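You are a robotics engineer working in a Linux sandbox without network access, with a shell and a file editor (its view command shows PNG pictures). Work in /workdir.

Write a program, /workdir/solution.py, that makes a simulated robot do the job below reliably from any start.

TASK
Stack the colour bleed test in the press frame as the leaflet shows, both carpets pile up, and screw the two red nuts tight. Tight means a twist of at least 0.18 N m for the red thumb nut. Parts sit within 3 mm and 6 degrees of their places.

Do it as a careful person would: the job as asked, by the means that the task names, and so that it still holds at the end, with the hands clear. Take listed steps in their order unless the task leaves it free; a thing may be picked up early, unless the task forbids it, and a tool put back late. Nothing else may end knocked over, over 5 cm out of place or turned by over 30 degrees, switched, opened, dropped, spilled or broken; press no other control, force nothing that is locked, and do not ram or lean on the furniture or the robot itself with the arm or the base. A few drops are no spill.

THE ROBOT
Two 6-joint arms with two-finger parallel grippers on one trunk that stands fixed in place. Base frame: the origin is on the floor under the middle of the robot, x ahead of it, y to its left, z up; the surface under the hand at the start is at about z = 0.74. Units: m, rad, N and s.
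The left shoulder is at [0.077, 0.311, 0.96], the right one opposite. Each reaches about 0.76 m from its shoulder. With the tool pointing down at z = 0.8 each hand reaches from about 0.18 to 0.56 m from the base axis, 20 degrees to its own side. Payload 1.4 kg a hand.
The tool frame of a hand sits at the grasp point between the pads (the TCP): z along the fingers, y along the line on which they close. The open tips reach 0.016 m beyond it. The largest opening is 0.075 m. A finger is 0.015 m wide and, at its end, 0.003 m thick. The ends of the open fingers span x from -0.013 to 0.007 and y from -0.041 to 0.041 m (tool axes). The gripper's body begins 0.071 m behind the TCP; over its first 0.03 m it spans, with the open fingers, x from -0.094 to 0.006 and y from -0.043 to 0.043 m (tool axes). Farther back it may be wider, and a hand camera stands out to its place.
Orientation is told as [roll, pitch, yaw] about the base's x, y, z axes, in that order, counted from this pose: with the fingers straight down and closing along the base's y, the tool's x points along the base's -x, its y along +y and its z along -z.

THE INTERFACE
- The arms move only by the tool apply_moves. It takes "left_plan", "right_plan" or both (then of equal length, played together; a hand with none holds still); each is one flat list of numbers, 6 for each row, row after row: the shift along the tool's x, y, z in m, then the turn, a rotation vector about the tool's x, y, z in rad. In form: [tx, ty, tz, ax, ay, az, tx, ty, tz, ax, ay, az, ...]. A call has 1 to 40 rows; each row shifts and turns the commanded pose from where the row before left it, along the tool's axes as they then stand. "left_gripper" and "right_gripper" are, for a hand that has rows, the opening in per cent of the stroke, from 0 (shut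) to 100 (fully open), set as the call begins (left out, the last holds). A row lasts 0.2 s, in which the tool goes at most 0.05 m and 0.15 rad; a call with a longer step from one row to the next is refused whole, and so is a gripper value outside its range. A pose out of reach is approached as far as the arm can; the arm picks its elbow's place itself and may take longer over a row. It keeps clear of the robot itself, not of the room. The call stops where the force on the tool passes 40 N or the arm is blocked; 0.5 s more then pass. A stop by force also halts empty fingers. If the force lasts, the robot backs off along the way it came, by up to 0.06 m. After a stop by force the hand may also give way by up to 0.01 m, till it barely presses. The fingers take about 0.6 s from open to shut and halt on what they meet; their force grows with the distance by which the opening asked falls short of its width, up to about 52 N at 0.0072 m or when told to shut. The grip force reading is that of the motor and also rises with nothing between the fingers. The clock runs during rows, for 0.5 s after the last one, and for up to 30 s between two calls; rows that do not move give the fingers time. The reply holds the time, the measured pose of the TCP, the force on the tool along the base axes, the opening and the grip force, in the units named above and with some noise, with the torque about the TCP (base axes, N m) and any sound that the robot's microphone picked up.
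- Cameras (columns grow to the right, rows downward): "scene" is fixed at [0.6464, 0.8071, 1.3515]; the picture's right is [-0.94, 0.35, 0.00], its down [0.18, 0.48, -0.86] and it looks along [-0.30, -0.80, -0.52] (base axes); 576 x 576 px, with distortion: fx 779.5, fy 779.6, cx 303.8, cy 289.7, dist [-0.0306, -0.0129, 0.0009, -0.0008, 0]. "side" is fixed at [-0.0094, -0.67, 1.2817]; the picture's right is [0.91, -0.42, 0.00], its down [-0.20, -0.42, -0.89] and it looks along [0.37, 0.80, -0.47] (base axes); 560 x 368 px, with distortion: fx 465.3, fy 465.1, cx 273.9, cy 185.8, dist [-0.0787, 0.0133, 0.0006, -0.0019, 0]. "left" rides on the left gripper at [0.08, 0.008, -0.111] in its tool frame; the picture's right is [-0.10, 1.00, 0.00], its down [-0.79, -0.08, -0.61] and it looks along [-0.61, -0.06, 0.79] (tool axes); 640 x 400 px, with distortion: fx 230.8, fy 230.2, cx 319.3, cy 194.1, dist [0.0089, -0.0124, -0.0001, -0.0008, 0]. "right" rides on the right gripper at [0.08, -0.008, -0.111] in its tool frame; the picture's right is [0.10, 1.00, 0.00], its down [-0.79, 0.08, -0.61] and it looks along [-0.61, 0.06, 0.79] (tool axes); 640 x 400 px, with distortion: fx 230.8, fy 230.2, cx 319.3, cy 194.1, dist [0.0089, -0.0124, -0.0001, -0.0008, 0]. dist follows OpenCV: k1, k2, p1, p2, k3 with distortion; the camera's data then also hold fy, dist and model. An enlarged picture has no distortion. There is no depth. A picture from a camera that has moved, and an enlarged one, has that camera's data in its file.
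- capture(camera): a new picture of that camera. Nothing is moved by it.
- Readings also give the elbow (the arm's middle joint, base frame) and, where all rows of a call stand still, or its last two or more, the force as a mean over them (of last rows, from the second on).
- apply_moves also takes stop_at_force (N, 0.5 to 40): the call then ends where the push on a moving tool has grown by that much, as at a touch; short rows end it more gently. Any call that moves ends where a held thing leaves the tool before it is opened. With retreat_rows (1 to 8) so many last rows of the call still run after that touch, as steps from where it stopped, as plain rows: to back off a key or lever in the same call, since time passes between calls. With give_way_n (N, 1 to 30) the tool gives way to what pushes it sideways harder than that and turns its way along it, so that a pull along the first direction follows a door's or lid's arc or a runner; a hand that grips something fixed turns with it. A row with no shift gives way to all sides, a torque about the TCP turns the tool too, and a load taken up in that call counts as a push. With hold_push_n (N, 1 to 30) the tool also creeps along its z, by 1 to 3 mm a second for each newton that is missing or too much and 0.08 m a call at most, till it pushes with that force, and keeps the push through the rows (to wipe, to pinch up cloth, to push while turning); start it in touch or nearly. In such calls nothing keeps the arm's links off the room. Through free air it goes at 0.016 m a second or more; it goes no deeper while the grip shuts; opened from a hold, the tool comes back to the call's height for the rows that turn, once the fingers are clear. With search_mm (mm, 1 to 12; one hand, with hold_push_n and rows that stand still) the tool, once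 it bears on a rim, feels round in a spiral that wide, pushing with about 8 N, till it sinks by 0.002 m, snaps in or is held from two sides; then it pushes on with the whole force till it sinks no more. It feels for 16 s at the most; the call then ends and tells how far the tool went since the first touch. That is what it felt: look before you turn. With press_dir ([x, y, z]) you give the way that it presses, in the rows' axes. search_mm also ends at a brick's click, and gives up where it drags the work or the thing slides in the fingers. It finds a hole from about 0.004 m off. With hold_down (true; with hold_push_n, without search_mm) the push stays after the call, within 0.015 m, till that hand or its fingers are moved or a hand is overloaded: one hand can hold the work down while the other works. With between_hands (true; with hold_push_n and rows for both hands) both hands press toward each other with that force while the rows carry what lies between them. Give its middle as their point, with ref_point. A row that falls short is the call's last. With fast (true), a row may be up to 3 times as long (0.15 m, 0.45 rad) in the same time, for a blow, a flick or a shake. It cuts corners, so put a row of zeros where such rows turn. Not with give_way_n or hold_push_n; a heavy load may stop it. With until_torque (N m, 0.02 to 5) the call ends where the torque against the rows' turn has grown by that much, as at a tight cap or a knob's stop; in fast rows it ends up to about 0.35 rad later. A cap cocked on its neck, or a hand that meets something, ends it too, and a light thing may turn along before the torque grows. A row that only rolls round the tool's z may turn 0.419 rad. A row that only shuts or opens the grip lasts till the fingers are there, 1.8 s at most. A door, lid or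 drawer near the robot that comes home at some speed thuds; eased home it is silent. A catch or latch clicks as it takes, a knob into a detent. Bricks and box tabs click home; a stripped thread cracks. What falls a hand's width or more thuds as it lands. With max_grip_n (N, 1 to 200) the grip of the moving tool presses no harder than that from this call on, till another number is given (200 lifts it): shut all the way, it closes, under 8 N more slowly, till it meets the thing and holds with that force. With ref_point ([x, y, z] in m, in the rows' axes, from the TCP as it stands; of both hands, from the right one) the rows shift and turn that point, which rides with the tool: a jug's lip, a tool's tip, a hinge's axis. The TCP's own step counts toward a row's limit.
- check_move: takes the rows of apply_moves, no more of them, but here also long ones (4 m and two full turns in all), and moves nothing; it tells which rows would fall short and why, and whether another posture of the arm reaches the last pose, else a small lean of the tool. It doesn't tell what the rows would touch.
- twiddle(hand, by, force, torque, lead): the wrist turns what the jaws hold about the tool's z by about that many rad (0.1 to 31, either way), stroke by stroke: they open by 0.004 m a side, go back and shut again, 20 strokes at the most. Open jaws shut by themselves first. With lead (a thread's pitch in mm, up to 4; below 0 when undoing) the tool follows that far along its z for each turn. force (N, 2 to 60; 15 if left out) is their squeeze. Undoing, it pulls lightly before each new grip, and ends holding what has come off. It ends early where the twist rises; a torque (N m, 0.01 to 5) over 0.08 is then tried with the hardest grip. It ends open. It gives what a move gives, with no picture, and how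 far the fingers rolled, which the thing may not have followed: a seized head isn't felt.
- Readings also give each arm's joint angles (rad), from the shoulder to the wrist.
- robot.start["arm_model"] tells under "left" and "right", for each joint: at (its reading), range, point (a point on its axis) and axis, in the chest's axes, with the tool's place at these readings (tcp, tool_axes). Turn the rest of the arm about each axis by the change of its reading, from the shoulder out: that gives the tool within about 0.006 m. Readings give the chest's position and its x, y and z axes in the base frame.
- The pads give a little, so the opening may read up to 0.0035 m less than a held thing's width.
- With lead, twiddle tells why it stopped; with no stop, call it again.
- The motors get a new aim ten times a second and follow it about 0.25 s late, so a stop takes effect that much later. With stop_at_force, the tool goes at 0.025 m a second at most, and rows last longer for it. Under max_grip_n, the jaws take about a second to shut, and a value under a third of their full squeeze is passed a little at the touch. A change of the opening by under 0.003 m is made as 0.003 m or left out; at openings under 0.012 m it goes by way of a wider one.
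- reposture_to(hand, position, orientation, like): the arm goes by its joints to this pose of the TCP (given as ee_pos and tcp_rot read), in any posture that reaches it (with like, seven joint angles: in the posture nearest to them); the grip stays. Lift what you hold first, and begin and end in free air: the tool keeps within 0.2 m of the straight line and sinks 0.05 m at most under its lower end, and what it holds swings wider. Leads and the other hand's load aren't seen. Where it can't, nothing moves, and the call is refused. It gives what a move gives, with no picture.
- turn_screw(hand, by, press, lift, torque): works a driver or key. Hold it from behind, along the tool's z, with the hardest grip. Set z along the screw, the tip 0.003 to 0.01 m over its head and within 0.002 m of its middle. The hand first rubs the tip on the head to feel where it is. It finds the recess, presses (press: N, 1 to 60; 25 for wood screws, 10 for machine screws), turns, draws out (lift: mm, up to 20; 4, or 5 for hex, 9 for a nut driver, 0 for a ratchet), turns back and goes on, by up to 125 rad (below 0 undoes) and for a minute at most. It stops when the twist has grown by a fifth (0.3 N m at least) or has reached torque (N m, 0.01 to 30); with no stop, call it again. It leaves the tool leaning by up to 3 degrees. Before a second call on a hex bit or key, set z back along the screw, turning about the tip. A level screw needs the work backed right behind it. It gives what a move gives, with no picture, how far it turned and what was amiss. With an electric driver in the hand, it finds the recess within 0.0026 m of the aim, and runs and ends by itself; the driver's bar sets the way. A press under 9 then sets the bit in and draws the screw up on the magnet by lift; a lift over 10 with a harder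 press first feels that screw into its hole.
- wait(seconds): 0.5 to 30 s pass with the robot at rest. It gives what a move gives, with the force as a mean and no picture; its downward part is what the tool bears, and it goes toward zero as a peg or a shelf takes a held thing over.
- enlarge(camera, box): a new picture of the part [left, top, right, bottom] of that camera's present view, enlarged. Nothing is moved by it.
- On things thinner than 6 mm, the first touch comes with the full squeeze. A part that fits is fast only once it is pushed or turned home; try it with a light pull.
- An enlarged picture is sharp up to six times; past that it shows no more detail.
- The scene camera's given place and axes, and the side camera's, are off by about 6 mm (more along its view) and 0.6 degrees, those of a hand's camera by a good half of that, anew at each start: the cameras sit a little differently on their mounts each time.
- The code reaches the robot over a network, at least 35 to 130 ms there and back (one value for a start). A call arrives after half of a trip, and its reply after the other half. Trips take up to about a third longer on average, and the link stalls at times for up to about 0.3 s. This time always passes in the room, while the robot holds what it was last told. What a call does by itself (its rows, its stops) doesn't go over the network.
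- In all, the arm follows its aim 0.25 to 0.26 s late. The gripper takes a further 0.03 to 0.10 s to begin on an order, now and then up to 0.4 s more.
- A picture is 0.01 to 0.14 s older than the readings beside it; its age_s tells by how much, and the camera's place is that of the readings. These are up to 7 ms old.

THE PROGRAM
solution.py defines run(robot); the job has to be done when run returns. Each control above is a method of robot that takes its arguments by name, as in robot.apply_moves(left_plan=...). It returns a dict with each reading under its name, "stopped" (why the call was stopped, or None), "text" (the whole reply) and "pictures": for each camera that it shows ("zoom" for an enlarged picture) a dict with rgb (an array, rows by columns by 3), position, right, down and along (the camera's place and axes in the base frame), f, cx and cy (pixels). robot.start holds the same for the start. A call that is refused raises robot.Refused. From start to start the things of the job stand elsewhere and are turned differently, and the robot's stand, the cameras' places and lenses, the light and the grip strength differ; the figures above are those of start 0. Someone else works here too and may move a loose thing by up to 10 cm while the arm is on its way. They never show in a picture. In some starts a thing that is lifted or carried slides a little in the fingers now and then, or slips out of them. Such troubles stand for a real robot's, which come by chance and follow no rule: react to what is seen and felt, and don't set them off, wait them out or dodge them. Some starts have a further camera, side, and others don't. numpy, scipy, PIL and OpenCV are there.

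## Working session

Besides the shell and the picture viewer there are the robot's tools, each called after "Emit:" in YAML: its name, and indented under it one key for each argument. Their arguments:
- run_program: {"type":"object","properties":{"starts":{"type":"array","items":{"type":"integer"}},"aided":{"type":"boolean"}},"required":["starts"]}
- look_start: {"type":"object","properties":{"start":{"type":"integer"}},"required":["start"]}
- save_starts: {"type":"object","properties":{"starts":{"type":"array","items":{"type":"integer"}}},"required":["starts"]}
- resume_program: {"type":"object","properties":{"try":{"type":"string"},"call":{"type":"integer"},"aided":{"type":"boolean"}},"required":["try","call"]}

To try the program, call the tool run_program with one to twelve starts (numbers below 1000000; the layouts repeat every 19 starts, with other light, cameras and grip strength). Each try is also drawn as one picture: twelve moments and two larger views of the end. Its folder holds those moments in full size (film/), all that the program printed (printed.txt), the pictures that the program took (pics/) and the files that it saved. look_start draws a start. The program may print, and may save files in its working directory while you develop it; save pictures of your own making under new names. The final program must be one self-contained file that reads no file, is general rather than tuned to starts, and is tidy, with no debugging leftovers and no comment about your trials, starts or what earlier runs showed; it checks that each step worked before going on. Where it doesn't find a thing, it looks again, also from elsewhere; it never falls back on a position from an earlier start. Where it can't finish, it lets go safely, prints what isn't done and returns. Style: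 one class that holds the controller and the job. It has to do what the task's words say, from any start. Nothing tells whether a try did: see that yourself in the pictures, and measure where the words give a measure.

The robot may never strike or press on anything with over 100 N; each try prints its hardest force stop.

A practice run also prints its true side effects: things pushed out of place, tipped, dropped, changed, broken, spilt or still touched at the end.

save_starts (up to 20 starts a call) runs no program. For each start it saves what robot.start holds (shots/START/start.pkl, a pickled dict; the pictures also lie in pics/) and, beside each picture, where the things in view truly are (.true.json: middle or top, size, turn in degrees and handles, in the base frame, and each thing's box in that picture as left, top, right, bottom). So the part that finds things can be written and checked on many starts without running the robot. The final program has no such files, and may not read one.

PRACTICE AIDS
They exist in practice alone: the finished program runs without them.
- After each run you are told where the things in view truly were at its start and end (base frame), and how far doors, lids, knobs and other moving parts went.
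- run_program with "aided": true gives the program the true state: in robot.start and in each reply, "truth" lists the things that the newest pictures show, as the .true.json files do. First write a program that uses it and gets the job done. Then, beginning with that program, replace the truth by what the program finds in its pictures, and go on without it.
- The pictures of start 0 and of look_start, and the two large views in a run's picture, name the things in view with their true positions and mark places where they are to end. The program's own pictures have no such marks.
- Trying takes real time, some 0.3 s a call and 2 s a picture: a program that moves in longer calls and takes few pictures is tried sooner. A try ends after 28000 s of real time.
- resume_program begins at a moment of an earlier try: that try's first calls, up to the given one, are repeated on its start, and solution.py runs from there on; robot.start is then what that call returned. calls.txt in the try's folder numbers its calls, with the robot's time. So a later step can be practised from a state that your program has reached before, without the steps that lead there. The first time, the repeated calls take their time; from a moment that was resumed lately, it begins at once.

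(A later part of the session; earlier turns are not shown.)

```bash
cd /workdir && cat job_b.py
```

```text
    # ---------------------------------------------------------------------------------------- planning

    def obstacles(self, without=None):
        return self.parts(without) + self.leaflet + self.rails + [self.table]

    def arm_of(self, hand):
        """A hand with its wrist and forearm, as obstacles for the other hand."""
        elbow, wrist, swivel = forward(hand.arm, hand.joints)[1][2:5]
        return [(hand_shape(hand.opening), self.tool(hand))] + [
            (LINK, pose(place)) for place in [*np.linspace(elbow, wrist, 3), swivel]]

    def room(self, hand, joints, shape, scene):
        """The least gap from a hand's shape and its wrist to a scene and to the trunk, for each of some postures."""
        read, points, _ = forward(hand.arm, joints)
        wrist = [distance(other, carry(inverse(place), points[:, 2:])) - WRIST_RADIUS for other, place in scene]
        trunk = clearance(shape, read, [self.trunk], 0.07) - 0.016
        return np.min([clearance(shape, self.tool(hand, joints), scene), trunk, *wrist], 0)

    def strain(self, hand, tools, opening, thing, rise):
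        """How awkward each tool pose, and rising from it, is for reach and for room; infinite where it cannot be done."""
        flat = tools.reshape(-1, 4, 4)
        joints = self.aim(hand, np.stack([flat, raised(flat, rise)]))
        able = within_reach(hand.arm, joints, 0.03).all(0)
        slack = np.minimum(joints - hand.arm.limits[:, 0], hand.arm.limits[:, 1] - joints).min(-1)
        slack = np.minimum(slack, joints[..., 2] - 0.42).min(0)
        gaps = np.zeros(len(flat))
        if able.any():
            gaps[able] = self.room(hand, joints[0, able], hand_shape(opening, cut=0.011), self.obstacles(thing))
            gaps[able] = np.minimum(gaps[able], self.room(hand, joints[1, able], hand_shape(opening), []))
        cost = 0.06 / np.clip(slack, 0.01, 0.4) + 0.006 / np.clip(gaps, 0.001, 0.015)
        return np.where(able & (gaps > 0.002), cost, np.inf).reshape(tools.shape[:-2])

    def grasps(self, thing, source, rolls):
        """Tool poses about a thing, by yaw along the first axis, and how unusual each is.

        From a rest the finger tips reach below the thing, so that it cannot slide out of them.
        """
        part = thing.kind
        on_rest = clearance(thing.shape, raised(source, -0.004)[None], self.rails) < 0
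        yaws, tilts, shifts, rolls = np.meshgrid(part.grip_yaws, np.radians(np.arange(-20, 46, 5)), part.grip_shifts,
                                                 np.radians(rolls if on_rest else [0]), indexing='ij')
        feet = (-0.0025 if on_rest else part.grip_foot) + np.maximum(0.006 * np.sin(tilts), -0.004 * np.sin(tilts))
        tips = pose(np.stack([shifts, 0 * shifts, feet], -1)) @ turn(0, rolls) @ hand_pose((0, 0, 0), 0.0, tilts)
        return turn(2, yaws) @ tips @ pose((-0.001, 0, -TIP)), (tilts - 0.3) ** 2 + (shifts / 0.03) ** 2 + (rolls / 0.2) ** 2

    def plan(self, thing, source, target, entry, rolls=(0,)):
        """The easiest hand and grasp that take a thing from one pose to another, or None.

        A symmetric thing may arrive in several ways; `spin` tells which.
        """
        part, plans = thing.kind, []
        grasps, habit = self.grasps(thing, source, rolls)
        for hand in self.hands:
            taking = habit + self.strain(hand, source @ grasps, min(part.width + 0.02, OPENING), thing, part.hover)
            if np.isinf(taking).all():
                continue
            leaving = self.strain(hand, raised(target @ grasps, 0.003), part.width + 0.014, thing, entry + 0.022)
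            for k in range(part.symmetry):
                spin = turn(2, 2 * np.pi * k / part.symmetry)
                cost = taking + np.roll(leaving, -k * len(grasps) // part.symmetry, 0) + 0.15 * abs(offset(target @ spin, source)[5])
                best = np.unravel_index(cost.argmin(), cost.shape)
                plans.append(SimpleNamespace(cost=cost[best], hand=hand, grasp=grasps[best], spin=spin))
        return min((plan for plan in plans if np.isfinite(plan.cost)), key=lambda plan: plan.cost, default=None)

    def free_spots(self, thing, near):
        """Poses on the table with room round them, the nearest to some pose first."""
        x, y, yaw = np.meshgrid(np.arange(0.26, 0.52, 0.02), np.arange(-0.3, 0.31, 0.02), np.arange(8) * np.pi / 4)
        spots = pose(np.stack([x, y, np.full(x.shape, TABLE)], -1).reshape(-1, 3)) @ turn(2, yaw.ravel())
        spots = spots[clearance(thing.shape, spots, self.parts(thing) + self.leaflet + self.rails) > 0.025]
        return spots[np.argsort(np.linalg.norm(offset(spots, near) * [1, 1, 0, 0, 0, 0.05], axis=1))]

    def route(self, hand, goal):
        """Joint readings that lead to a pose by two waypoints, with the hand and what it holds kept clear.

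        Plain arches are tried first, the lowest first; then the waypoints are moved about at random.
        """
        ends, random = np.array([self.tool(hand), goal]), np.random.default_rng(0)
        scene = self.obstacles(hand.held) + self.arm_of(self.other(hand))
        limits = np.maximum(hand.arm.limits + [0.02, -0.02], [[-9], [-9], [0.45], [-9], [-9], [-9]])
        best = SimpleNamespace(lack=np.inf)
        for trial in range(70):
            if trial < 8:
                shifts = np.outer(np.maximum(0, ends[:, 2, 3].min() + 0.025 * trial - ends[:, 2, 3]), UP)
            else:
                shifts = random.normal(best.shifts, 0.02) if trial % 2 else random.normal(0.07 * UP, 0.04, (2, 3))
            knots = np.clip(self.aim(hand, np.array([ends[0], *pose(shifts) @ ends, goal])), *limits.T)
            joints = np.vstack([knots[:1], paced(hand.arm, knots, 0.015)])
            tools, gaps = self.tool(hand, joints), self.room(hand, joints, hand_shape(hand.opening), scene)
            if hand.held:
                gaps = np.minimum(gaps, clearance(hand.held.shape, tools @ hand.grip, scene + [self.trunk]))
            away = np.linalg.norm(tools[:, None, :2, 3] - ends[:, :2, 3], axis=2)
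            wanted = np.minimum(0.02 if hand.held else 0.03, (gaps[[0, -1]] - 0.004 + 0.2 * away).min(1))
            lacks = np.maximum(0, wanted - gaps) / (np.maximum(gaps, 0) + 0.005)
            if lacks.sum() < best.lack:
                best = SimpleNamespace(lack=lacks.sum(), worst=lacks.max(), shifts=shifts, knots=knots)
            if best.lack < 0.002 * trial ** 1.5 + 0.01:
                break
        if best.worst > 2:
            raise Trouble(f'the {hand.name} hand has no clear way')
        return best.knots[1:]

    def move(self, hand, goal, **options):
        self.follow(hand, self.route(hand, goal), **options)
        if np.linalg.norm(offset(self.tool(hand), goal)[:3]) > 0.025:
            raise Trouble(f'the {hand.name} hand was stopped on its way')

    def park(self, hand):
        if not hand.parked:
            self.move(hand, hand_pose((0.24, 0.40 * hand.side, 0.98), 0.3 * hand.side))
            hand.parked = True

    def travel(self, hand, goal, **options):
        """Goes to a pose in free air, with the other hand out of the way."""
        self.park(self.other(hand))
        self.move(hand, goal, **options)

    def post_witness(self, hand, thing, place):
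        """Brings the other hand's camera to where it best shows how far a thing is from this hand's camera."""
        witness, scene = self.other(hand), self.obstacles() + self.arm_of(hand)
        bearing, span, aside, tilt = (a.ravel() for a in np.meshgrid(
            np.radians(np.arange(60, 181, 20)) * witness.side, (0.2, 0.25, 0.3), (-0.7, 0, 0.7), np.radians([20, 40])))
        eyes = np.c_[place[:2, 3] + span[:, None] * np.c_[np.cos(bearing), np.sin(bearing)], place[2, 3] + 0.05 + 0.45 * span]
        tools = hand_pose(eyes, bearing + np.pi + aside, tilt) @ pose(-witness.mount[:3, 3])
        joints = self.aim(witness, tools)
        able = within_reach(witness.arm, joints) & (self.room(witness, joints, hand_shape(OPENING), scene) > 0.04)
        sight, merits = (place - self.tool(hand) @ hand.mount)[:3, 3], []
        view = prepared(self.robot.start['pictures'][witness.name], None, None)
        for tool in tools[able]:
            view.camera, view.blinds = tool @ witness.mount, self.blinds() + [(hand_shape(OPENING, 0.01), tool)]
            _, slopes, weights = outlines([view], thing.shape, place, self.parts(thing))
            merits.append(weights @ (slopes[:, :3] @ sight) ** 2 * outlines([view], FRAME.shape, self.frame, [])[2].sum())
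        if merits:
            self.move(witness, tools[able][np.argmax(merits)], opening=OPENING)
```

```bash
cd /workdir && cat job_c.py; cat job_d.py
```

```text
    # ---------------------------------------------------------------------------------------- handling

    def locate(self, hand, thing, shift, turned):
        """Looks for a lying thing near its noted place, and notes its pose."""
        view = self.close_up(hand, thing.shape, thing.pose, 2 * shift)
        found = fit(view, thing.shape, thing.pose, self.blinds(hand, thing), spread([shift, shift, 0.002], [0.001, 0.001, turned]))
        if found.score < 0.6:
            raise Trouble(f'the {thing.kind.name} is not where it was')
        thing.pose = found.pose

    def sight_held(self, hand, view):
        """Measures how the held thing sits in the fingers. Its lean is kept unless it has clearly changed."""
        tool, thing = self.tool(hand), hand.held
        expected, blinds = tool @ hand.grip, self.blinds(hand, thing)
        kept, slid = (fit(view, thing.shape, expected, blinds, spread([shift, 0.0007, shift], [0.003, swing, 0.008], tool[:3, :3]))
                      for shift, swing in ((0.0005, 0.001), (0.003, 0.05)))
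        found = slid if slid.score > kept.score + 0.05 else kept
        if found.score < 0.55:
            raise Trouble(f'the {thing.kind.name} is not seen in the fingers')
        hand.grip = inverse(tool) @ found.pose

    def sight_frame(self, hand, shift):
        """Measures the frame's pose as this hand's camera sees it, and returns the view."""
        view = self.close_up(hand, FRAME.shape, self.frame, 0.004)
        found = fit(view, FRAME.shape, self.frame, self.blinds(hand, FRAME), spread([shift] * 3, [3 * shift] * 3))
        if found.score < 0.55:
            raise Trouble('the press frame is not seen in its place')
        self.frame = found.pose
        return view

    def watch(self, hand, shift):
        """Measures the frame and the held thing in one picture, so that the arm's errors drop out."""
        self.sight_held(hand, self.sight_frame(hand, shift))

    def pick(self, thing, plan):
        hand, part = plan.hand, thing.kind
        self.travel(hand, raised(thing.pose @ plan.grasp, part.hover), opening=part.width + 0.02)
        self.locate(hand, thing, 0.005, 0.06)
        self.step(hand, raised(thing.pose @ plan.grasp, part.hover - 0.02))
        self.locate(hand, thing, 0.002, 0.02)
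        goal = thing.pose @ plan.grasp
        for height in (0.01, 0.004, 0):
            self.step(hand, raised(goal, height))
        self.squeeze(hand, 0, max_grip_n=part.grip_force)
        if not -0.008 < hand.opening - part.width < 0.003:
            raise Trouble(f'the fingers did not close on the {part.name}')
        if part is FELT_PAD:
            thing.shape = felt_shape(hand.opening + 0.0004)
        hand.held, hand.payload = thing, part.mass
        hand.grip = inverse(self.tool(hand)) @ thing.pose @ inverse(plan.spin)
        hand.grip[1, 3] = 0
        self.follow(hand, self.aim(hand, raised(goal, 0.03)), 0.01)
        self.sight_held(hand, self.close_up(hand, thing.shape, self.place_of(thing), 0.005))

    def over(self, hand, height):
        """The tool's pose that has the held thing some height over its seat in the frame."""
        return self.frame @ raised(hand.held.target, height) @ inverse(hand.grip)

    def height_over(self, hand):
        return (inverse(self.frame @ hand.held.target) @ self.place_of(hand.held))[2, 3]

    def insert(self, hand):
        """Lines the held thing up over its seat by sight, and glides down with it, wiggling where it catches."""
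        entry = hand.held.entry
        self.travel(hand, self.over(hand, entry + 0.025), speed=0.02)
        self.watch(hand, 0.005)
        for height in (0.016, 0.01):
            self.step(hand, self.over(hand, entry + height), 0.9)
        self.watch(hand, 0.002)
        for height in (0.007, 0.004, 0.0015):
            self.step(hand, self.over(hand, entry + height))
        inside_ = np.linspace(entry - 0.006, -0.002, 2 + int(abs(entry - 0.004) / 0.009))
        for height in np.r_[entry - 0.002, inside_[inside_ > -0.0021]]:
            self.step(hand, self.over(hand, height), 0.5, 0.004)
            radii = [0.005, 0.003]
            while self.height_over(hand) > max(height, 0) + 0.003:
                if not radii:
                    raise Trouble(f'the {hand.held.kind.name} does not go down into its place')
                self.wiggle(hand, radii.pop())

    def forget_held(self, hand):
        thing = hand.held
        thing.pose, thing.shape, hand.held, hand.payload = self.place_of(thing), thing.kind.shape, None, 0.0

    def lift_clear(self, hand, opening):
        """Takes the push off, opens the fingers and draws them up."""
        self.follow(hand, hand.joints, 0.005)
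        self.squeeze(hand, opening)
        self.follow(hand, self.aim(hand, raised(self.tool(hand), 0.05)), 0.012)

    def release(self, hand):
        width = hand.held.kind.width
        self.forget_held(hand)
        self.lift_clear(hand, width + 0.014)

    def set_down(self, hand, spot):
        """Lays the held thing down outside the frame."""
        self.travel(hand, raised(spot, 0.025) @ inverse(hand.grip), speed=0.02)
        for height in (0.012, 0.004, -0.001, -0.003):
            self.step(hand, raised(spot, height) @ inverse(hand.grip))
        self.release(hand)

    def inspect(self, hand, thing):
        """Measures where a thing lies in the frame, and notes it as seated if it is."""
        view = self.sight_frame(hand, 0.003)
        found = fit(view, thing.shape, self.frame @ thing.target, self.blinds(hand, thing), spread([0.002] * 3, [0.025] * 3))
        seat = inverse(self.frame) @ found.pose
        error = offset(seat, thing.target)
        if found.score < 0.5 or abs(error[:2]).max() > 0.003 or error[2] > 0.003 or lean(seat) > 0.06:
            thing.pose = found.pose
            raise Trouble(f'the {thing.kind.name} does not lie right')
        thing.seat = thing.target

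    # --------------------------------------------------------------------------------------- searching

    def look_around(self, hand, place):
        """Yields views of a place's surroundings from high above it."""
        bearing = np.arctan2(*(place - hand.arm.points[0])[1::-1])
        for yaw in (0.0, 1.3, -1.3):
            for tilt in np.radians([10, -10, 25, 40]) * (-1 if yaw == 0 else 1):
                goal = pose([*place[:2], TABLE]) @ hand_pose((0, 0, 0), bearing + yaw, tilt) @ pose((-0.03, 0, -0.19))
                if within_reach(hand.arm, self.aim(hand, goal)) and clearance(hand_shape(OPENING), goal[None], self.obstacles()) > 0.025:
                    self.travel(hand, goal, opening=OPENING)
                    yield hand, self.overview(hand)
                    break

    def views_from(self, place):
        """Yields hands and their views: first round a place, then all over the table."""
        hands = sorted(self.hands, key=lambda hand: -hand.side * place[1])
        yield from self.look_around(hands[0], place)
        for hand in hands:
            self.make_room(hand)
            self.park(hand)
            yield from ((hand, view) for view in self.tour(hand))

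    def fallen(self, thing):
        """Where a thing comes to rest if it falls straight down from its noted pose."""
        places = raised(levelled(thing.pose, TABLE), np.arange(max(thing.pose[2, 3] - TABLE, 0) + 0.003, -0.001, -0.001))
        touching = clearance(thing.shape, places, self.obstacles(thing)) < 0.0005
        return places[touching.argmax() if touching.any() else -1]

    def search(self, thing):
        """Finds a thing that is not where it should be."""
        last, views = [] if thing.pose is None else [self.fallen(thing)], []
        for hand, view in self.views_from(last[0][:3, 3] if last else self.frame[:3, 3]):
            views.append(view)
            guesses = [(place, 0.002, 0.001) for place in self.likely_places(thing, views, thing.kind.feet)]
            fits = [fit(view, thing.shape, place, self.blinds(hand, thing), spread([0.004, 0.004, rise], [tip, tip, 0.05]))
                    for place, rise, tip in guesses + [(place, 0.004, 0.08) for place in last]]
            best = max(fits, key=lambda found: found.score, default=None)
            if best and best.score > 0.6:
                thing.pose, thing.lost = best.pose, False
                return
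        raise Trouble(f'the {thing.kind.name} is nowhere to be seen')

    # -------------------------------------------------------------------------------------------- nuts

    def stud_foot(self, nut):
        return pose(carry(self.frame, np.array([[0, nut.target[1, 3], BAR_TOP]]))[0])

    def plan_strokes(self, nut):
        """The hand, and its poses about the stud's foot on the bar, that give the longest clockwise stroke."""
        yaws, tilts = np.meshgrid(np.radians(np.arange(180, -180, -5)), np.radians(np.arange(-10, 46, 5)))
        grasps = hand_pose((0, 0, 0), yaws, tilts) @ pose((0.005, 0, 0.012 - TIP))
        grasps = raised(grasps, 0.005 - carry(grasps, np.array([[0.006, 0, TIP], [-0.004, 0, TIP]]))[..., 2].min(-1))
        tools, plans = (self.stud_foot(nut) @ grasps).reshape(-1, 4, 4), []
        scene = [item for item in self.obstacles(nut) if item[0] is LOAD.shape or item[0] is LEAFLET.shape]
        gaps = np.min([clearance(hand_shape(opening), tools, scene) for opening in (NUT.width, NUT.width + 0.016)], 0)
        for hand in self.hands:
            joints = self.aim(hand, np.stack([tools, raised(tools, 0.03)]))
            able = (within_reach(hand.arm, joints, 0.08).all(0) & (gaps > 0.006)).reshape(yaws.shape)
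            for row, allowed, room in zip(grasps, able, gaps.reshape(yaws.shape)):
                for first in np.flatnonzero(allowed):
                    span = (first + np.arange(np.argmin(np.r_[np.roll(allowed, -first)[:37], False]))) % len(row)
                    plans.append(SimpleNamespace(hand=hand, grasps=row[span], merit=len(span) * min(room[span].min(), 0.012) ** 0.3))
        best = max(plans, key=lambda plan: plan.merit, default=None)
        if best is None or len(best.grasps) < 8:
            raise Trouble('no hand can turn the thumb nut')
        return best

    def screw(self, nut, turns):
        """Turns a nut stroke by stroke, till it has made so many turns in all or is tight. Tells whether it is tight."""
        plan = self.plan_strokes(nut)
        hand, wide = plan.hand, NUT.width + 0.016
        self.travel(hand, raised(self.stud_foot(nut) @ plan.grasps[0], 0.04), opening=wide)
        self.sight_frame(hand, 0.004)
        tools, bias = self.stud_foot(nut) @ plan.grasps, np.zeros(3)
        pace = offset(tools[0], tools[1])[5] / (2 * np.pi)
        for height in (0.025, 0.012, 0.004, 0):
            self.step(hand, raised(tools[0], height))
        while True:
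            self.squeeze(hand, 0, max_grip_n=40)
            if abs(hand.opening - NUT.width) > 0.005:
                raise Trouble('the fingers did not close on the thumb nut')
            path = self.aim(hand, pose(bias) @ tools)[:2 + int(max(turns - nut.turns, 0) / pace)]
            self.follow(hand, path[1:], until_torque=TIGHT)
            tight = 'torque' in (self.reading['stopped'] or '')
            reached = abs(path[:, 5] - hand.joints[5]).argmin()
            nut.turns += reached * pace
            if tight or nut.turns >= turns or reached == 0:
                self.lift_clear(hand, wide)
                return hand, tight
            self.squeeze(hand, wide)
            self.follow(hand, path[reached::-1])
            bias += 0.6 * offset(tools[0], self.tool(hand))[:3]

    def is_down(self, hand, nut):
        """Whether the picture shows a nut down on the bar."""
        view = self.sight_frame(hand, 0.003)
        guess = self.frame @ raised(nut.target, (BAR_TOP - THREAD_TOP) / 2)
        found = fit(view, nut.shape, guess, self.blinds(hand, nut), spread([0.0004, 0.0004, 0.004], [0.001] * 3))
        return found.score > 0.5 and found.pose[2, 3] < guess[2, 3]

    def tighten(self):
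        """Runs both nuts down evenly, so that the bar stays level, and tightens them in turn till neither gives."""
        nuts, firm = self.things[-2:], 0
        for visit in range(2 * ATTEMPTS):
            nut = nuts[visit % 2]
            before = nut.turns
            try:
                hand, tight = self.screw(nut, FREE_TURNS + 0.3 * visit if visit < 2 else max(nut.turns, FREE_TURNS) + 1)
                firm = (firm if nut.turns - before < 0.15 else 0) + 1 if tight and self.is_down(hand, nut) else 0
            except Trouble as trouble:
                print(f'Trying again: {trouble}.')
                firm = 0
                self.regroup()
            if firm == 2:
                return
        raise Trouble('the thumb nuts are not both tight')

    # ----------------------------------------------------------------------------------------- the job

    def fetch(self, thing):
        """Takes a thing in a hand that can seat it, by way of a spot on the table where no hand reaches both."""
        if thing.lost:
            self.search(thing)
        target = self.frame @ thing.target
        plan = self.plan(thing, thing.pose, target, thing.entry)
        if plan is None:
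            for spot in self.free_spots(thing, (target[:3, 3] + thing.pose[:3, 3]) / 2)[:200:5]:
                first = self.plan(thing, spot, target, thing.entry) and self.plan(thing, thing.pose, spot, 0.0)
                if first:
                    self.pick(thing, first)
                    self.set_down(first.hand, spot)
                    plan = self.plan(thing, thing.pose, target, thing.entry)
                    break
        if plan is None:
            raise Trouble(f'no hand can bring the {thing.kind.name} to its place')
        self.pick(thing, plan)
        return plan.hand

    def holder(self, thing):
        return next((hand for hand in self.hands if hand.held is thing), None)

    def regroup(self):
        """After a mishap, notes what has been lost and draws empty hands up out of the way."""
        for hand in self.hands:
            self.note(hand, self.robot.wait(seconds=0.5))
            if hand.held and hand.opening < hand.held.kind.width / 2:
                self.forget_held(hand)
            if not hand.held and self.tool(hand)[2, 3] < TABLE + 0.14:
                self.lift_clear(hand, hand.opening + 0.014)

    def install(self, thing):
        """Brings a part to its seat, starting afresh after each mishap."""
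        misses = 0
        for _ in range(ATTEMPTS):
            try:
                hand = self.holder(thing)
                if hand and misses > 1:
                    self.set_down(hand, thing.pose)
                    hand, misses = None, 0
                hand = hand or self.fetch(thing)
                self.insert(hand)
                self.release(hand)
                return self.inspect(hand, thing)
            except Trouble as trouble:
                print(f'Trying again: {trouble}.')
                self.regroup()
                thing.lost = not self.holder(thing)
                misses = 0 if thing.lost else misses + 1
        raise Trouble(f'the {thing.kind.name} is not in its place')

    def withdraw(self):
        """Lays down what is still held and takes both hands away."""
        self.regroup()
        for hand in self.hands:
            try:
                if hand.held:
                    self.set_down(hand, hand.held.pose)
            except Trouble:
                self.regroup()
            self.park(hand)

    def run(self):
        try:
            self.survey()
            for thing in self.things:
                self.install(thing)
            self.tighten()
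            print('The test is stacked and both thumb nuts are tight.')
        except (Trouble, self.robot.Refused) as trouble:
            missing = [thing.kind.name for thing in self.things if thing.seat is None]
            print(f'Not done: {trouble}. Left to do: {", ".join(missing + ["tightening the nuts"])}.')
        self.withdraw()
```

```bash
cd /workdir && cat devbase.py; echo -----; cat mk.sh; echo -----; cat full.py; echo -----; cat dv.py; echo -----; cat t18.py; echo ----; cat vs.py; echo ----; cat lg.sh; echo ----
```

```text
# ---- dev only
import pickle,time,traceback,sys
np.set_printoptions(precision=4,suppress=True,linewidth=220)
def say(*a): print(*a,file=open('out.txt','a'))
class Spy:
    def __init__(s,robot): s.r=robot; s.start=robot.start; s.Refused=robot.Refused; s.n=0; s.t=0; s.last=None; s.log=[]; s.truth=robot.start.get('truth')
    def __getattr__(s,name):
        def call(**k):
            r=getattr(s.r,name)(**k); s.n+=1; s.last=r; s.t=r.get('t',s.t)
            if 'truth' in r: s.truth=r['truth']
            s.log.append((name,k,{a:b for a,b in r.items() if a not in('pictures','text')}))
            if r.get('stopped') or 'out of reach' in r['text'] or 'sound' in r['text'] or 'heard' in r['text']:
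                say('  !!',s.n,name,r.get('stopped'),[l for l in r['text'].split('\n') if not l.startswith(('left_','right_','chest','t:','truth')) and 'joints allow' not in l])
            return r
        return call
_fit=fit
PARTS=[k[0] for k in STACK]; KINDS=[FRAME,LEAFLET]+PARTS; NAMES={id(k.shape):k.name for k in KINDS}
def fit(view,*a,**k):
    m=_fit(view,*a,**k)
    if hasattr(view,'n'):
        if not hasattr(view,'im'): view.im=view.rgb.copy(); view.k=0
        for i,u in enumerate(m.line.spots):
            cv2.circle(view.im,tuple((u*16).astype(int)),10,(0,255,0) if hasattr(m.line,'support') and m.line.support[i]>.5 else (255,0,255),-1,cv2.LINE_AA,4)
        say('    fit',view.n,NAMES.get(id(a[0]),'?'),'%.2f'%m.score,len(m.line.spots),(offset(m.pose,a[1])*1e3).round(1))
        view.k+=1; cv2.putText(view.im,'%d: %.2f'%(view.n,m.score),(3,14*view.k),0,.5,(255,255,0),1)
        cv2.imwrite('v%04d.jpg'%view.n,view.im[:,:,::-1])
    return m
class Dev(BleedTestJob):
    def __init__(s,robot):
        super().__init__(Spy(robot)); s.views=[]
    def snap(s,hand,points=None):
        v=super().snap(hand,points); v.n=s.robot.n
        p=s.robot.last['pictures'][hand.name if points is None else 'zoom']
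        s.views.append(dict(n=v.n,hand=hand.name,joints=hand.joints,ways=hand.ways,payload=hand.payload,opening=hand.opening,camera=v.camera,tool=s.tool(hand),focal=v.focal,centre=v.centre,full=points is None,truth=s.robot.last.get('truth'),tag=getattr(s,'tag',''),
            jpg=cv2.imencode('.jpg',v.rgb,[1,97])[1],drift=offset(camera_pose(p)@inverse(hand.stated_mount),s.read_pose(hand))))
        return v
    def step(s,hand,goal,*a,**k):
        r=super().step(hand,goal,*a,**k); say('    step',s.robot.n,'err',(offset(s.tool(hand),goal)*1e3).round(1),'lag',(offset(s.read_pose(hand),hand.command)*1e3).round(1)[:3],'F',s.reading[hand.name+'_force']); return r
    def squeeze(s,hand,*a,**k):
        super().squeeze(hand,*a,**k); say('    squeeze',s.robot.n,hand.opening,s.reading[hand.name+'_grasp_force'])
    def wiggle(s,hand,radius):
        a=s.tool(hand); super().wiggle(hand,radius); say('    WIGGLE',s.robot.n,radius,(offset(s.tool(hand),a)*1e3).round(1))
    def vs_truth(s,thing,place,what=''):
        T=s.robot.truth or []; F=[t for t in T if t['name']=='press frame']; key=thing.kind.name.split()[-1 if thing.kind in(BAR,LOAD,NUT) else 0 if thing.kind is not FELT_PAD else 1]
        C=[t for t in T if key in t['name'] and 'strip' not in t['name'] and (key not in('red','blue') or 'specimen' in t['name'])]
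        if F and C:
            Fp=pose([*F[0]['centre'][:2],.74])@turn(2,np.radians(F[0]['yaw']+90)); Fp=Fp if abs(offset(Fp,s.frame)[5])<1.5 else Fp@turn(2,np.pi)
            mine=inverse(s.frame)@place@pose((0,0,C[0]['size'][2]/2)); t=min(C,key=lambda t:np.linalg.norm(carry(inverse(Fp),np.array([t['centre']]))[0]-mine[:3,3])); c=carry(inverse(Fp),np.array([t['centre']]))[0]
            say('    TRUTH',what,thing.kind.name,'true',(c*1e3).round(1),t['yaw'],t['tilt'],'mine-true',((mine[:3,3]-c)*1e3).round(1),'yaw %.1f tilt %.1f'%((np.degrees(heading(mine))+90)%180-180,np.degrees(lean(mine))))
    def watch(s,hand,*a,**k):
        super().watch(hand,*a,**k); s.vs_truth(hand.held,s.place_of(hand.held))
    def survey(s):
        super().survey(); s.dump('survey'); say('SURVEY',s.robot.n,s.frame[:3,3],[None if t.pose is None else t.pose[:2,3].round(3).tolist() for t in s.things])
    def install(s,t):
        i=[x is t for x in s.things].index(True); s.tag=i; say('PART',i,t.kind.name,s.robot.n,s.robot.t); super().install(t); s.dump(f'p{i}'); say('DONE',i,'call',s.robot.n)
    def pick(s,t,p):
        g=t.pose@p.grasp; say('  PICK',p.hand.name,'cost %.1f yaw %d tilt %d'%(p.cost,np.degrees(np.arctan2(-g[1,0],-g[0,0])),np.degrees(np.arcsin(-g[2,0]))),'shift',p.grasp[:3,3]); super().pick(t,p); s.vs_truth(t,s.place_of(t),'lifted')
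    def release(s,h):
        say('  before release',(offset(inverse(s.frame)@s.place_of(h.held),h.held.target)*1e3).round(1)); super().release(h)
    def inspect(s,h,t):
        try: super().inspect(h,t)
        finally: s.vs_truth(t,s.frame@t.target,'END')
    def regroup(s):
        say('  REGROUP',s.robot.n,repr(sys.exception())); super().regroup()
    def search(s,t):
        try: super().search(t); s.vs_truth(t,t.pose,'FOUND')
        finally: s.dump(f's{s.robot.n}')
    def screw(s,t,turns):
        h,tight=super().screw(t,turns); r=[r for n,k,r in s.robot.log if 'until_torque' in k][-1]
        say('  SCREW',s.robot.n,h.name,tight,'%.2f'%t.turns,r[h.name+'_moment']); return h,tight
    def is_down(s,h,t):
        r=super().is_down(h,t); say('  DOWN',r,[(x['centre'],x['yaw'],x['tilt']) for x in s.robot.truth or [] if x['name'] in('red thumb nut','press frame','pressure bar')]); return r
    def sight_held(s,h,view):
        s.views[-1].update(grip=h.grip.copy(),frame=s.frame.copy()); super().sight_held(h,view); s.views[-1].update(grip2=h.grip.copy())
    def dump(s,name='state'):
        pickle.dump(dict({k:v for k,v in s.__dict__.items() if k not in('robot','views')},n=s.robot.n,start={k:v for k,v in s.robot.start.items()}),open(name+'.pkl','wb'))
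    def finish_log(s):
        pickle.dump(s.views,open('views.pkl','wb')); pickle.dump(s.robot.log,open('log.pkl','wb'))
    def restore(s,path):
        d=pickle.load(open(path,'rb')); s.robot.n=d.pop('n'); s.robot.start=d.pop('start'); s.__dict__.update(d)
        for t,k in zip(s.things,PARTS): t.kind=k; t.shape=t.shape if any(h.held is t for h in s.hands) else k.shape
        s.furniture=[(RAILS if len(a)==2 else LEAFLET.shape,b) for a,b in s.furniture]
    @classmethod
    def resumed(cls,robot,path):
        s=cls.__new__(cls); s.robot=Spy(robot); s.views=[]; s.restore(path); return s
def guarded(job,body):
    t=time.time()
    try: body(job)
    except BaseException as e:
        say(traceback.format_exc()); print('EXC',repr(e)[:200])
    say('real',round(time.time()-t),'cpu',round(time.process_time()),'sim',job.robot.t,'calls',job.robot.n); job.finish_log()
-----
#!/bin/bash
cd /workdir; cat core.py job_*.py devbase.py "$@" > solution.py; cat core.py job_*.py > lib.py; python -c "import solution"
-----
def run(robot): guarded(Dev(robot),Dev.run)
-----
import json,pickle,glob,sys,time
import lib
from lib import *
np.set_printoptions(precision=4,suppress=True,linewidth=200)
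def loadpic(f):
    p=json.load(open(f[:-4]+'.json')); p['rgb']=cv2.imread(f)[:,:,::-1].copy(); return p
def rpose(r,h): return pose(r[h+'_ee_pos'],Rotation.from_euler('xyz',r[h+'_tcp_rot']).as_matrix()@POINTING_DOWN)
def dots(v,line,im=None,k=1,col=None):
    if im is None: im=cv2.resize(v.rgb,None,fx=k,fy=k,interpolation=cv2.INTER_CUBIC)
    for i,u in enumerate(line.spots):
        c=col or ((0,255,0) if not hasattr(line,'support') or line.support[i]>.5 else (255,0,255))
        cv2.circle(im,tuple((((u+.5)*k-.5)*16).astype(int)),12,c,-1,cv2.LINE_AA,4)
    return im
def label(im,t):
    im=np.ascontiguousarray(im); cv2.putText(im,str(t),(3,14),0,.5,(0,0,0),3); cv2.putText(im,str(t),(3,14),0,.5,(255,255,0),1); return im
def sheet(ims,out='/workdir/view/a.png',cols=3,scale=1):
    h=max(i.shape[0] for i in ims);w=max(i.shape[1] for i in ims)
    M=np.zeros((h*((len(ims)+cols-1)//cols),w*cols,3),np.uint8)
    for k,i in enumerate(ims): M[k//cols*h:k//cols*h+i.shape[0],k%cols*w:k%cols*w+i.shape[1]]=i
    if scale!=1: M=cv2.resize(M,None,fx=scale,fy=scale,interpolation=cv2.INTER_AREA)
    cv2.imwrite(out,M[:,:,::-1])
def views(run): return pickle.load(open(run+'/views.pkl','rb'))
def toview(d,camera=None):
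    v=prepared(dict(rgb=cv2.imdecode(d['jpg'],1),f=d['focal'][0],fy=d['focal'][1],cx=d['centre'][0],cy=d['centre'][1]),d['camera'] if camera is None else camera); return v
def jobof(run,name='state'):
    j=BleedTestJob.__new__(BleedTestJob); j.__dict__.update(pickle.load(open(f'{run}/{name}.pkl','rb'))); return j
import truth as _truth
def true_things(s,frame):
    """truth of layout s in my frame: list of (kind,pose of foot)"""
    T=_truth.truth(s%19); Fc=[c for n,c in T if n=='press frame'][0]; M=frame@inverse(pose([Fc[0],Fc[1],.74])); out=[]
    for (n,c),t in T.items():
        k=_truth.short.get(n,n)
        if k in('red','blue','felt','amber','bar','load','nut','leaflet'): out.append((k,M@pose([c[0],c[1],t['foot_top_z'][0]])@turn(2,np.radians(t['yaw']+90))))
    return out
def recal(j,d):
    h=j.hands[d['hand']=='right']; tool=corrected(h.arm,h.errors,d['joints'],d['ways'],d['payload']); v=toview(d,tool@h.mount); v.hand=(hand_shape(d['opening'],.002),tool); return v
def restored(run,name):
    d=pickle.load(open(f'{run}/{name}.pkl','rb')); j=BleedTestJob(SimpleNamespace(start=d['start'])); j.frame=d['frame']; j.frame_guess=d['frame_guess']
    for h,o in zip(j.hands,d['hands']): h.__dict__.update(o.__dict__); h.held=None
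    for t,o in zip(j.things,d['things']): t.pose,t.lost,t.seat=o.pose,o.lost,o.seat
    j.furniture=[(RAILS if len(a)==2 else LEAFLET.shape,b) for a,b in d['furniture']]; return j
-----
from dv import *
import truth
K=dict(red=RED_CARPET,blue=BLUE_CARPET,felt=FELT_PAD,amber=AMBER_PLATE,bar=BAR,load=LOAD,nut=NUT)
def world(s):
    st=pickle.load(open(f'shots/{s}/start.pkl','rb')); j=BleedTestJob(SimpleNamespace(start=st))
    c=[c for n,c in truth.truth(s) if n=='press frame'][0]; j.frame=pose([c[0],c[1],TABLE]); T=true_things(s,j.frame)
    j.furniture=[(LEAFLET.shape,p) for n,p in T if n=='leaflet']
    for t in j.things:
        for i,(n,p) in enumerate(T):
            if K.get(n) is t.kind: t.pose=p; T.pop(i); break
        if t.pose is not None and t.kind.feet[0]: j.furniture.append((RAILS,raised(t.pose,-REST_TOP)))
    return j
if __name__=='__main__':
  for s in map(int,sys.argv[1:]):
    j=world(s); z=PLATE_TOP; out=[]; t0=time.time()
    for i,t in enumerate(j.things):
        seat=pose((0,0,z)) if i<7 else pose((0,STUD_Y*(15-2*i),STUD_TOP-.002)); entry=[GUIDE_TOP-z]*5+[STUD_TOP-z,.02,0,0]
        if t.pose is None: out.append('?')
        else:
            p=j.plan(t,j.frame@seat,entry[i])
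            if p is None: out.append(t.kind.name[-4:]+':NONE')
            else:
                g=t.pose@p.grasp; out.append('%s:%s %.1f y%d t%d'%(t.kind.name[-4:],p.hand.name[0],p.cost,np.degrees(np.arctan2(-g[1,0],-g[0,0])),np.degrees(np.arcsin(-g[2,0]))))
        t.seat=seat if i<7 else pose((0,STUD_Y*(15-2*i),.06)); z+=t.kind.top*(i<6)
    print(s,' | '.join(out),round(time.time()-t0))
----
import sys
from dv import *
run=sys.argv[1]; ns=[int(a) for a in sys.argv[2:] if a.isdigit()]; opt=dict(a.split('=') for a in sys.argv[2:] if '=' in a)
V={d['n']:d for d in views(run)} if opt.get('raw') else None
import os
if os.path.exists('view/a.png'): os.remove('view/a.png')
sheet([label(cv2.imdecode(V[n]['jpg'],1),n) if V else cv2.imread(f'{run}/v{n:04d}.jpg')[:,:,::-1] for n in ns],cols=int(opt.get('c',2)),scale=float(opt.get('s',1)))
----
#!/bin/bash
# lg.sh run part  -> compact log of one part
awk -v p="$2" '/^PART/{on=($2==p)} on' /workdir/runs/$1/out.txt | sed -e 's/ lag \[[^]]*\]//' -e 's/  */ /g' -e 's/\[ /[/g' -e 's/press frame/frame/' | cut -c1-${3:-150}
----
```

```bash
cd /workdir && ls runs | tail -20; ./lg.sh 023_start3 1 | head -150
```

```text
016_start0
017_start0
018_start0
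019_start0
020_start0
021_start0
022_start0
023_start1
023_start11
023_start12
023_start15
023_start2
023_start3
023_start4
023_start5
023_start6
023_start7
023_start8
023_start9
024_start0
PART 1 white felt 137 182.2
 PICK left cost 1.3 yaw -104 tilt 19 shift [0. 0.0045 0.0174]
 fit 140 white felt 0.80 144 [-0.1 -11.3 1.1 -0.7 0.2 -9.8]
 step 141 err [-0.8 2.6 -0.9 1.7 1.4 -0.9] F [-4.4, 1.2, 0.9]
 fit 143 white felt 0.87 144 [-1.3 -4.9 -1.8 0.6 -0.1 -2.7]
 step 144 err [0.6 -0.2 0.9 -1.6 -4.2 -0.2] F [5.4, -0.6, -0.7]
 step 145 err [0.7 -0. 1.1 -2.4 -6.6 -0. ] F [0.6, 0.1, 0.5]
 step 146 err [-1.7 0.8 -2. 3.1 10.5 -1. ] F [-0.6, 0.3, 0.5]
 squeeze 147 0.0393 9.4
 fit 150 ? 0.87 88 [0.3 0.1 0.1 0.6 0.8 2.4]
 fit 150 ? 0.83 90 [1.4 3.7 1. -15.4 5.2 6.5]
 TRUTH lifted white felt true [49. 220. 41.] -104.0 0 mine-true [0. 0.4 0.6] yaw -103.6 tilt 0.6
 fit 153 frame 0.83 254 [0.3 -0.1 0.9 -5.5 0.4 0.8]
 fit 153 ? 0.83 87 [-0.2 0.1 0.1 -0. -0.1 -1. ]
 fit 153 ? 0.81 89 [-0. 3.6 0.7 -20.9 0.9 1.7]
 TRUTH white felt true [1. -1. 81.] -90.0 0 mine-true [0.2 0.4 -1.3] yaw -90.2 tilt 0.1
 step 154 err [-0.8 0.3 -0.6 3.7 1.1 -1.3] F [1.7, -1.2, 0.2]
 step 155 err [-0.3 -0.1 1.7 1.7 -0.9 -1.7] F [-1.0, 0.6, -0.1]
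 fit 157 frame 0.81 283 [-0.2 -0.3 -0.3 0.2 -0.1 0.2]
 fit 157 ? 0.87 86 [0. 0.1 0. 0.1 0.1 -0.2]
 fit 157 ? 0.86 87 [0.3 3.8 0.8 -18. 1.4 3.7]
 TRUTH white felt true [0. 0. 65.] -90.0 0 mine-true [-0.1 0.6 -0.7] yaw -90.2 tilt 0.2
 step 158 err [-1.8 1.7 -5.2 2.3 2.9 5.1] F [-1.0, 1.2, 0.3]
 step 159 err [1.5 -1.5 4.1 -7.2 -6.8 5.3] F [-2.3, 2.4, 0.1]
 step 160 err [1.4 -1.2 3.3 -5.5 -5.9 1.5] F [0.4, 0.0, 1.1]
 step 161 err [-1.5 1.7 -2.6 1.9 2. 1.9] F [1.6, 0.2, -0.4]
 step 162 err [-1.2 1.4 0.9 0. 0.3 2.6] F [-1.5, 0.6, 0.4]
 step 163 err [0.1 0.1 -0.1 2. 1. -2.1] F [-2.5, 2.2, -0.6]
 step 164 err [0.2 0.1 0.2 6. 4.8 -2.8] F [-1.8, 1.0, 0.0]
 step 165 err [0.6 -0.1 4.5 0.8 -0.5 -2.1] F [1.0, -1.8, 3.0]
 before release [0.6 -0.1 2.5 0.8 -0.5 -2.1]
 squeeze 167 0.0583 0.0
 fit 171 frame 0.81 336 [0.6 0.9 -0.4 4. -1.1 0.1]
 fit 171 white felt 0.89 112 [-0.3 0.2 -0.6 1.9 -4.1 4.2]
 TRUTH END white felt true [0. -1. 28.] -90.0 0 mine-true [-0. 1. 0.] yaw -90.0 tilt 0.0
DONE 1 call 171
```

```bash
cd /workdir && grep -h -A12 "^PART 5" runs/023_start*/out.txt | grep squeeze | head; grep -h -A12 "^PART 6" runs/023_start*/out.txt | grep squeeze | head -3; grep -h -A12 "^PART [78]" runs/023_start*/out.txt | grep squeeze | head -5; grep -h "!!" runs/023_start*/out.txt | cut -c1-260 | awk '{$2="";print}' | sort | uniq -c | sort -rn | head -20
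```

```text
    squeeze 309 0.0093 35.0
    squeeze 290 0.0093 36.3
    squeeze 282 0.0093 33.6
    squeeze 286 0.0092 37.5
    squeeze 278 0.0095 39.9
    squeeze 326 0.0095 38.1
    squeeze 363 0.0492 50.5
    squeeze 362 0.0495 59.4
    squeeze 391 0.0621 0.0
    squeeze 457 0.0274 16.7
    squeeze 396 0.0258 17.4
    squeeze 428 0.0255 18.4
      3 !!  apply_moves None ["right hand out of reach, approached as far as the arm can: row 1 (row 1: the arm would meet the robot's body; short by 0.012 m and 0.017 rad)"]
      2 !!  apply_moves stopped in row 5 (left hand): the held thing left the tool; the commanded pose is now the measured one ['stopped in row 5 (left hand): the held thing left the tool; the commanded pose is now the measured one']
      2 !!  apply_moves None ["right hand out of reach, approached as far as the arm can: row 3 (row 3: the arm would meet the robot's body; short by 0.017 m and 0.017 rad)"]
      2 !!  apply_moves None ["right hand out of reach, approached as far as the arm can: row 2 (row 2: the arm would meet the robot's body; short by 0.004 m and 0.0 rad)"]
      1 !!  apply_moves stopped in row 8 (right hand): the torque grew by the amount asked; the commanded pose is now the measured one ['stopped in row 8 (right hand): the torque grew by the amount asked; the commanded pose is now the measured one']
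      1 !!  apply_moves stopped in row 4 (right hand): the torque grew by the amount asked; the commanded pose is now the measured one ['stopped in row 4 (right hand): the torque grew by the amount asked; the commanded pose is now the measured one']
      1 !!  apply_moves stopped in row 29 (left hand): the arm was blocked (forearm on something outside); the commanded pose is now the measured one ['the left forearm leant on something, up to 16 N', 'stops so far: 1', 'stopped in row 29 (left hand): the arm wa
      1 !!  apply_moves stopped in row 28 (right hand): the torque grew by the amount asked; the commanded pose is now the measured one ['stopped in row 28 (right hand): the torque grew by the amount asked; the commanded pose is now the measured one']
      1 !!  apply_moves stopped in row 20 (left hand): the torque grew by the amount asked; the commanded pose is now the measured one ['stopped in row 20 (left hand): the torque grew by the amount asked; the commanded pose is now the measured one']
      1 !!  apply_moves stopped in row 19 (right hand): the torque grew by the amount asked; the commanded pose is now the measured one ['stopped in row 19 (right hand): the torque grew by the amount asked; the commanded pose is now the measured one']
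      1 !!  apply_moves stopped in row 12 (left hand): the held thing left the tool; the commanded pose is now the measured one ['stopped in row 12 (left hand): the held thing left the tool; the commanded pose is now the measured one']
      1 !!  apply_moves None ['right hand out of reach, approached as far as the arm can: row 5 (row 5: joint 4 at its end (1 is at the shoulder); short by 0.012 m and 0.0 rad)']
      1 !!  apply_moves None ['right hand out of reach, approached as far as the arm can: row 2 (row 2: joint 4 at its end (1 is at the shoulder); short by 0.015 m and 0.035 rad)']
      1 !!  apply_moves None ['right hand out of reach, approached as far as the arm can: row 2 (row 2: joint 4 at its end (1 is at the shoulder); short by 0.008 m and 0.017 rad)']
      1 !!  apply_moves None ['right hand out of reach, approached as far as the arm can: row 13 (row 13: joint 4 at its end (1 is at the shoulder); short by 0.004 m and 0.017 rad)']
      1 !!  apply_moves None ['right hand out of reach, approached as far as the arm can: row 1 (row 1: joint 4 at its end (1 is at the shoulder); short by 0.008 m and 0.035 rad)']
      1 !!  apply_moves None ['right hand out of reach, approached as far as the arm can: row 1 (row 1: joint 4 at its end (1 is at the shoulder); short by 0.007 m and 0.017 rad)']
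      1 !!  apply_moves None ['right hand out of reach, approached as far as the arm can: row 1 (row 1: joint 4 at its end (1 is at the shoulder); short by 0.003 m and 0.0 rad)']
      1 !!  apply_moves None ["right hand out of reach, approached as far as the arm can: row 9 (row 9: the arm would meet the robot's body; short by 0.004 m and 0.0 rad)"]
      1 !!  apply_moves None ["right hand out of reach, approached as far as the arm can: row 3 (row 3: the arm would meet the robot's body; short by 0.019 m and 0.017 rad)"]
```

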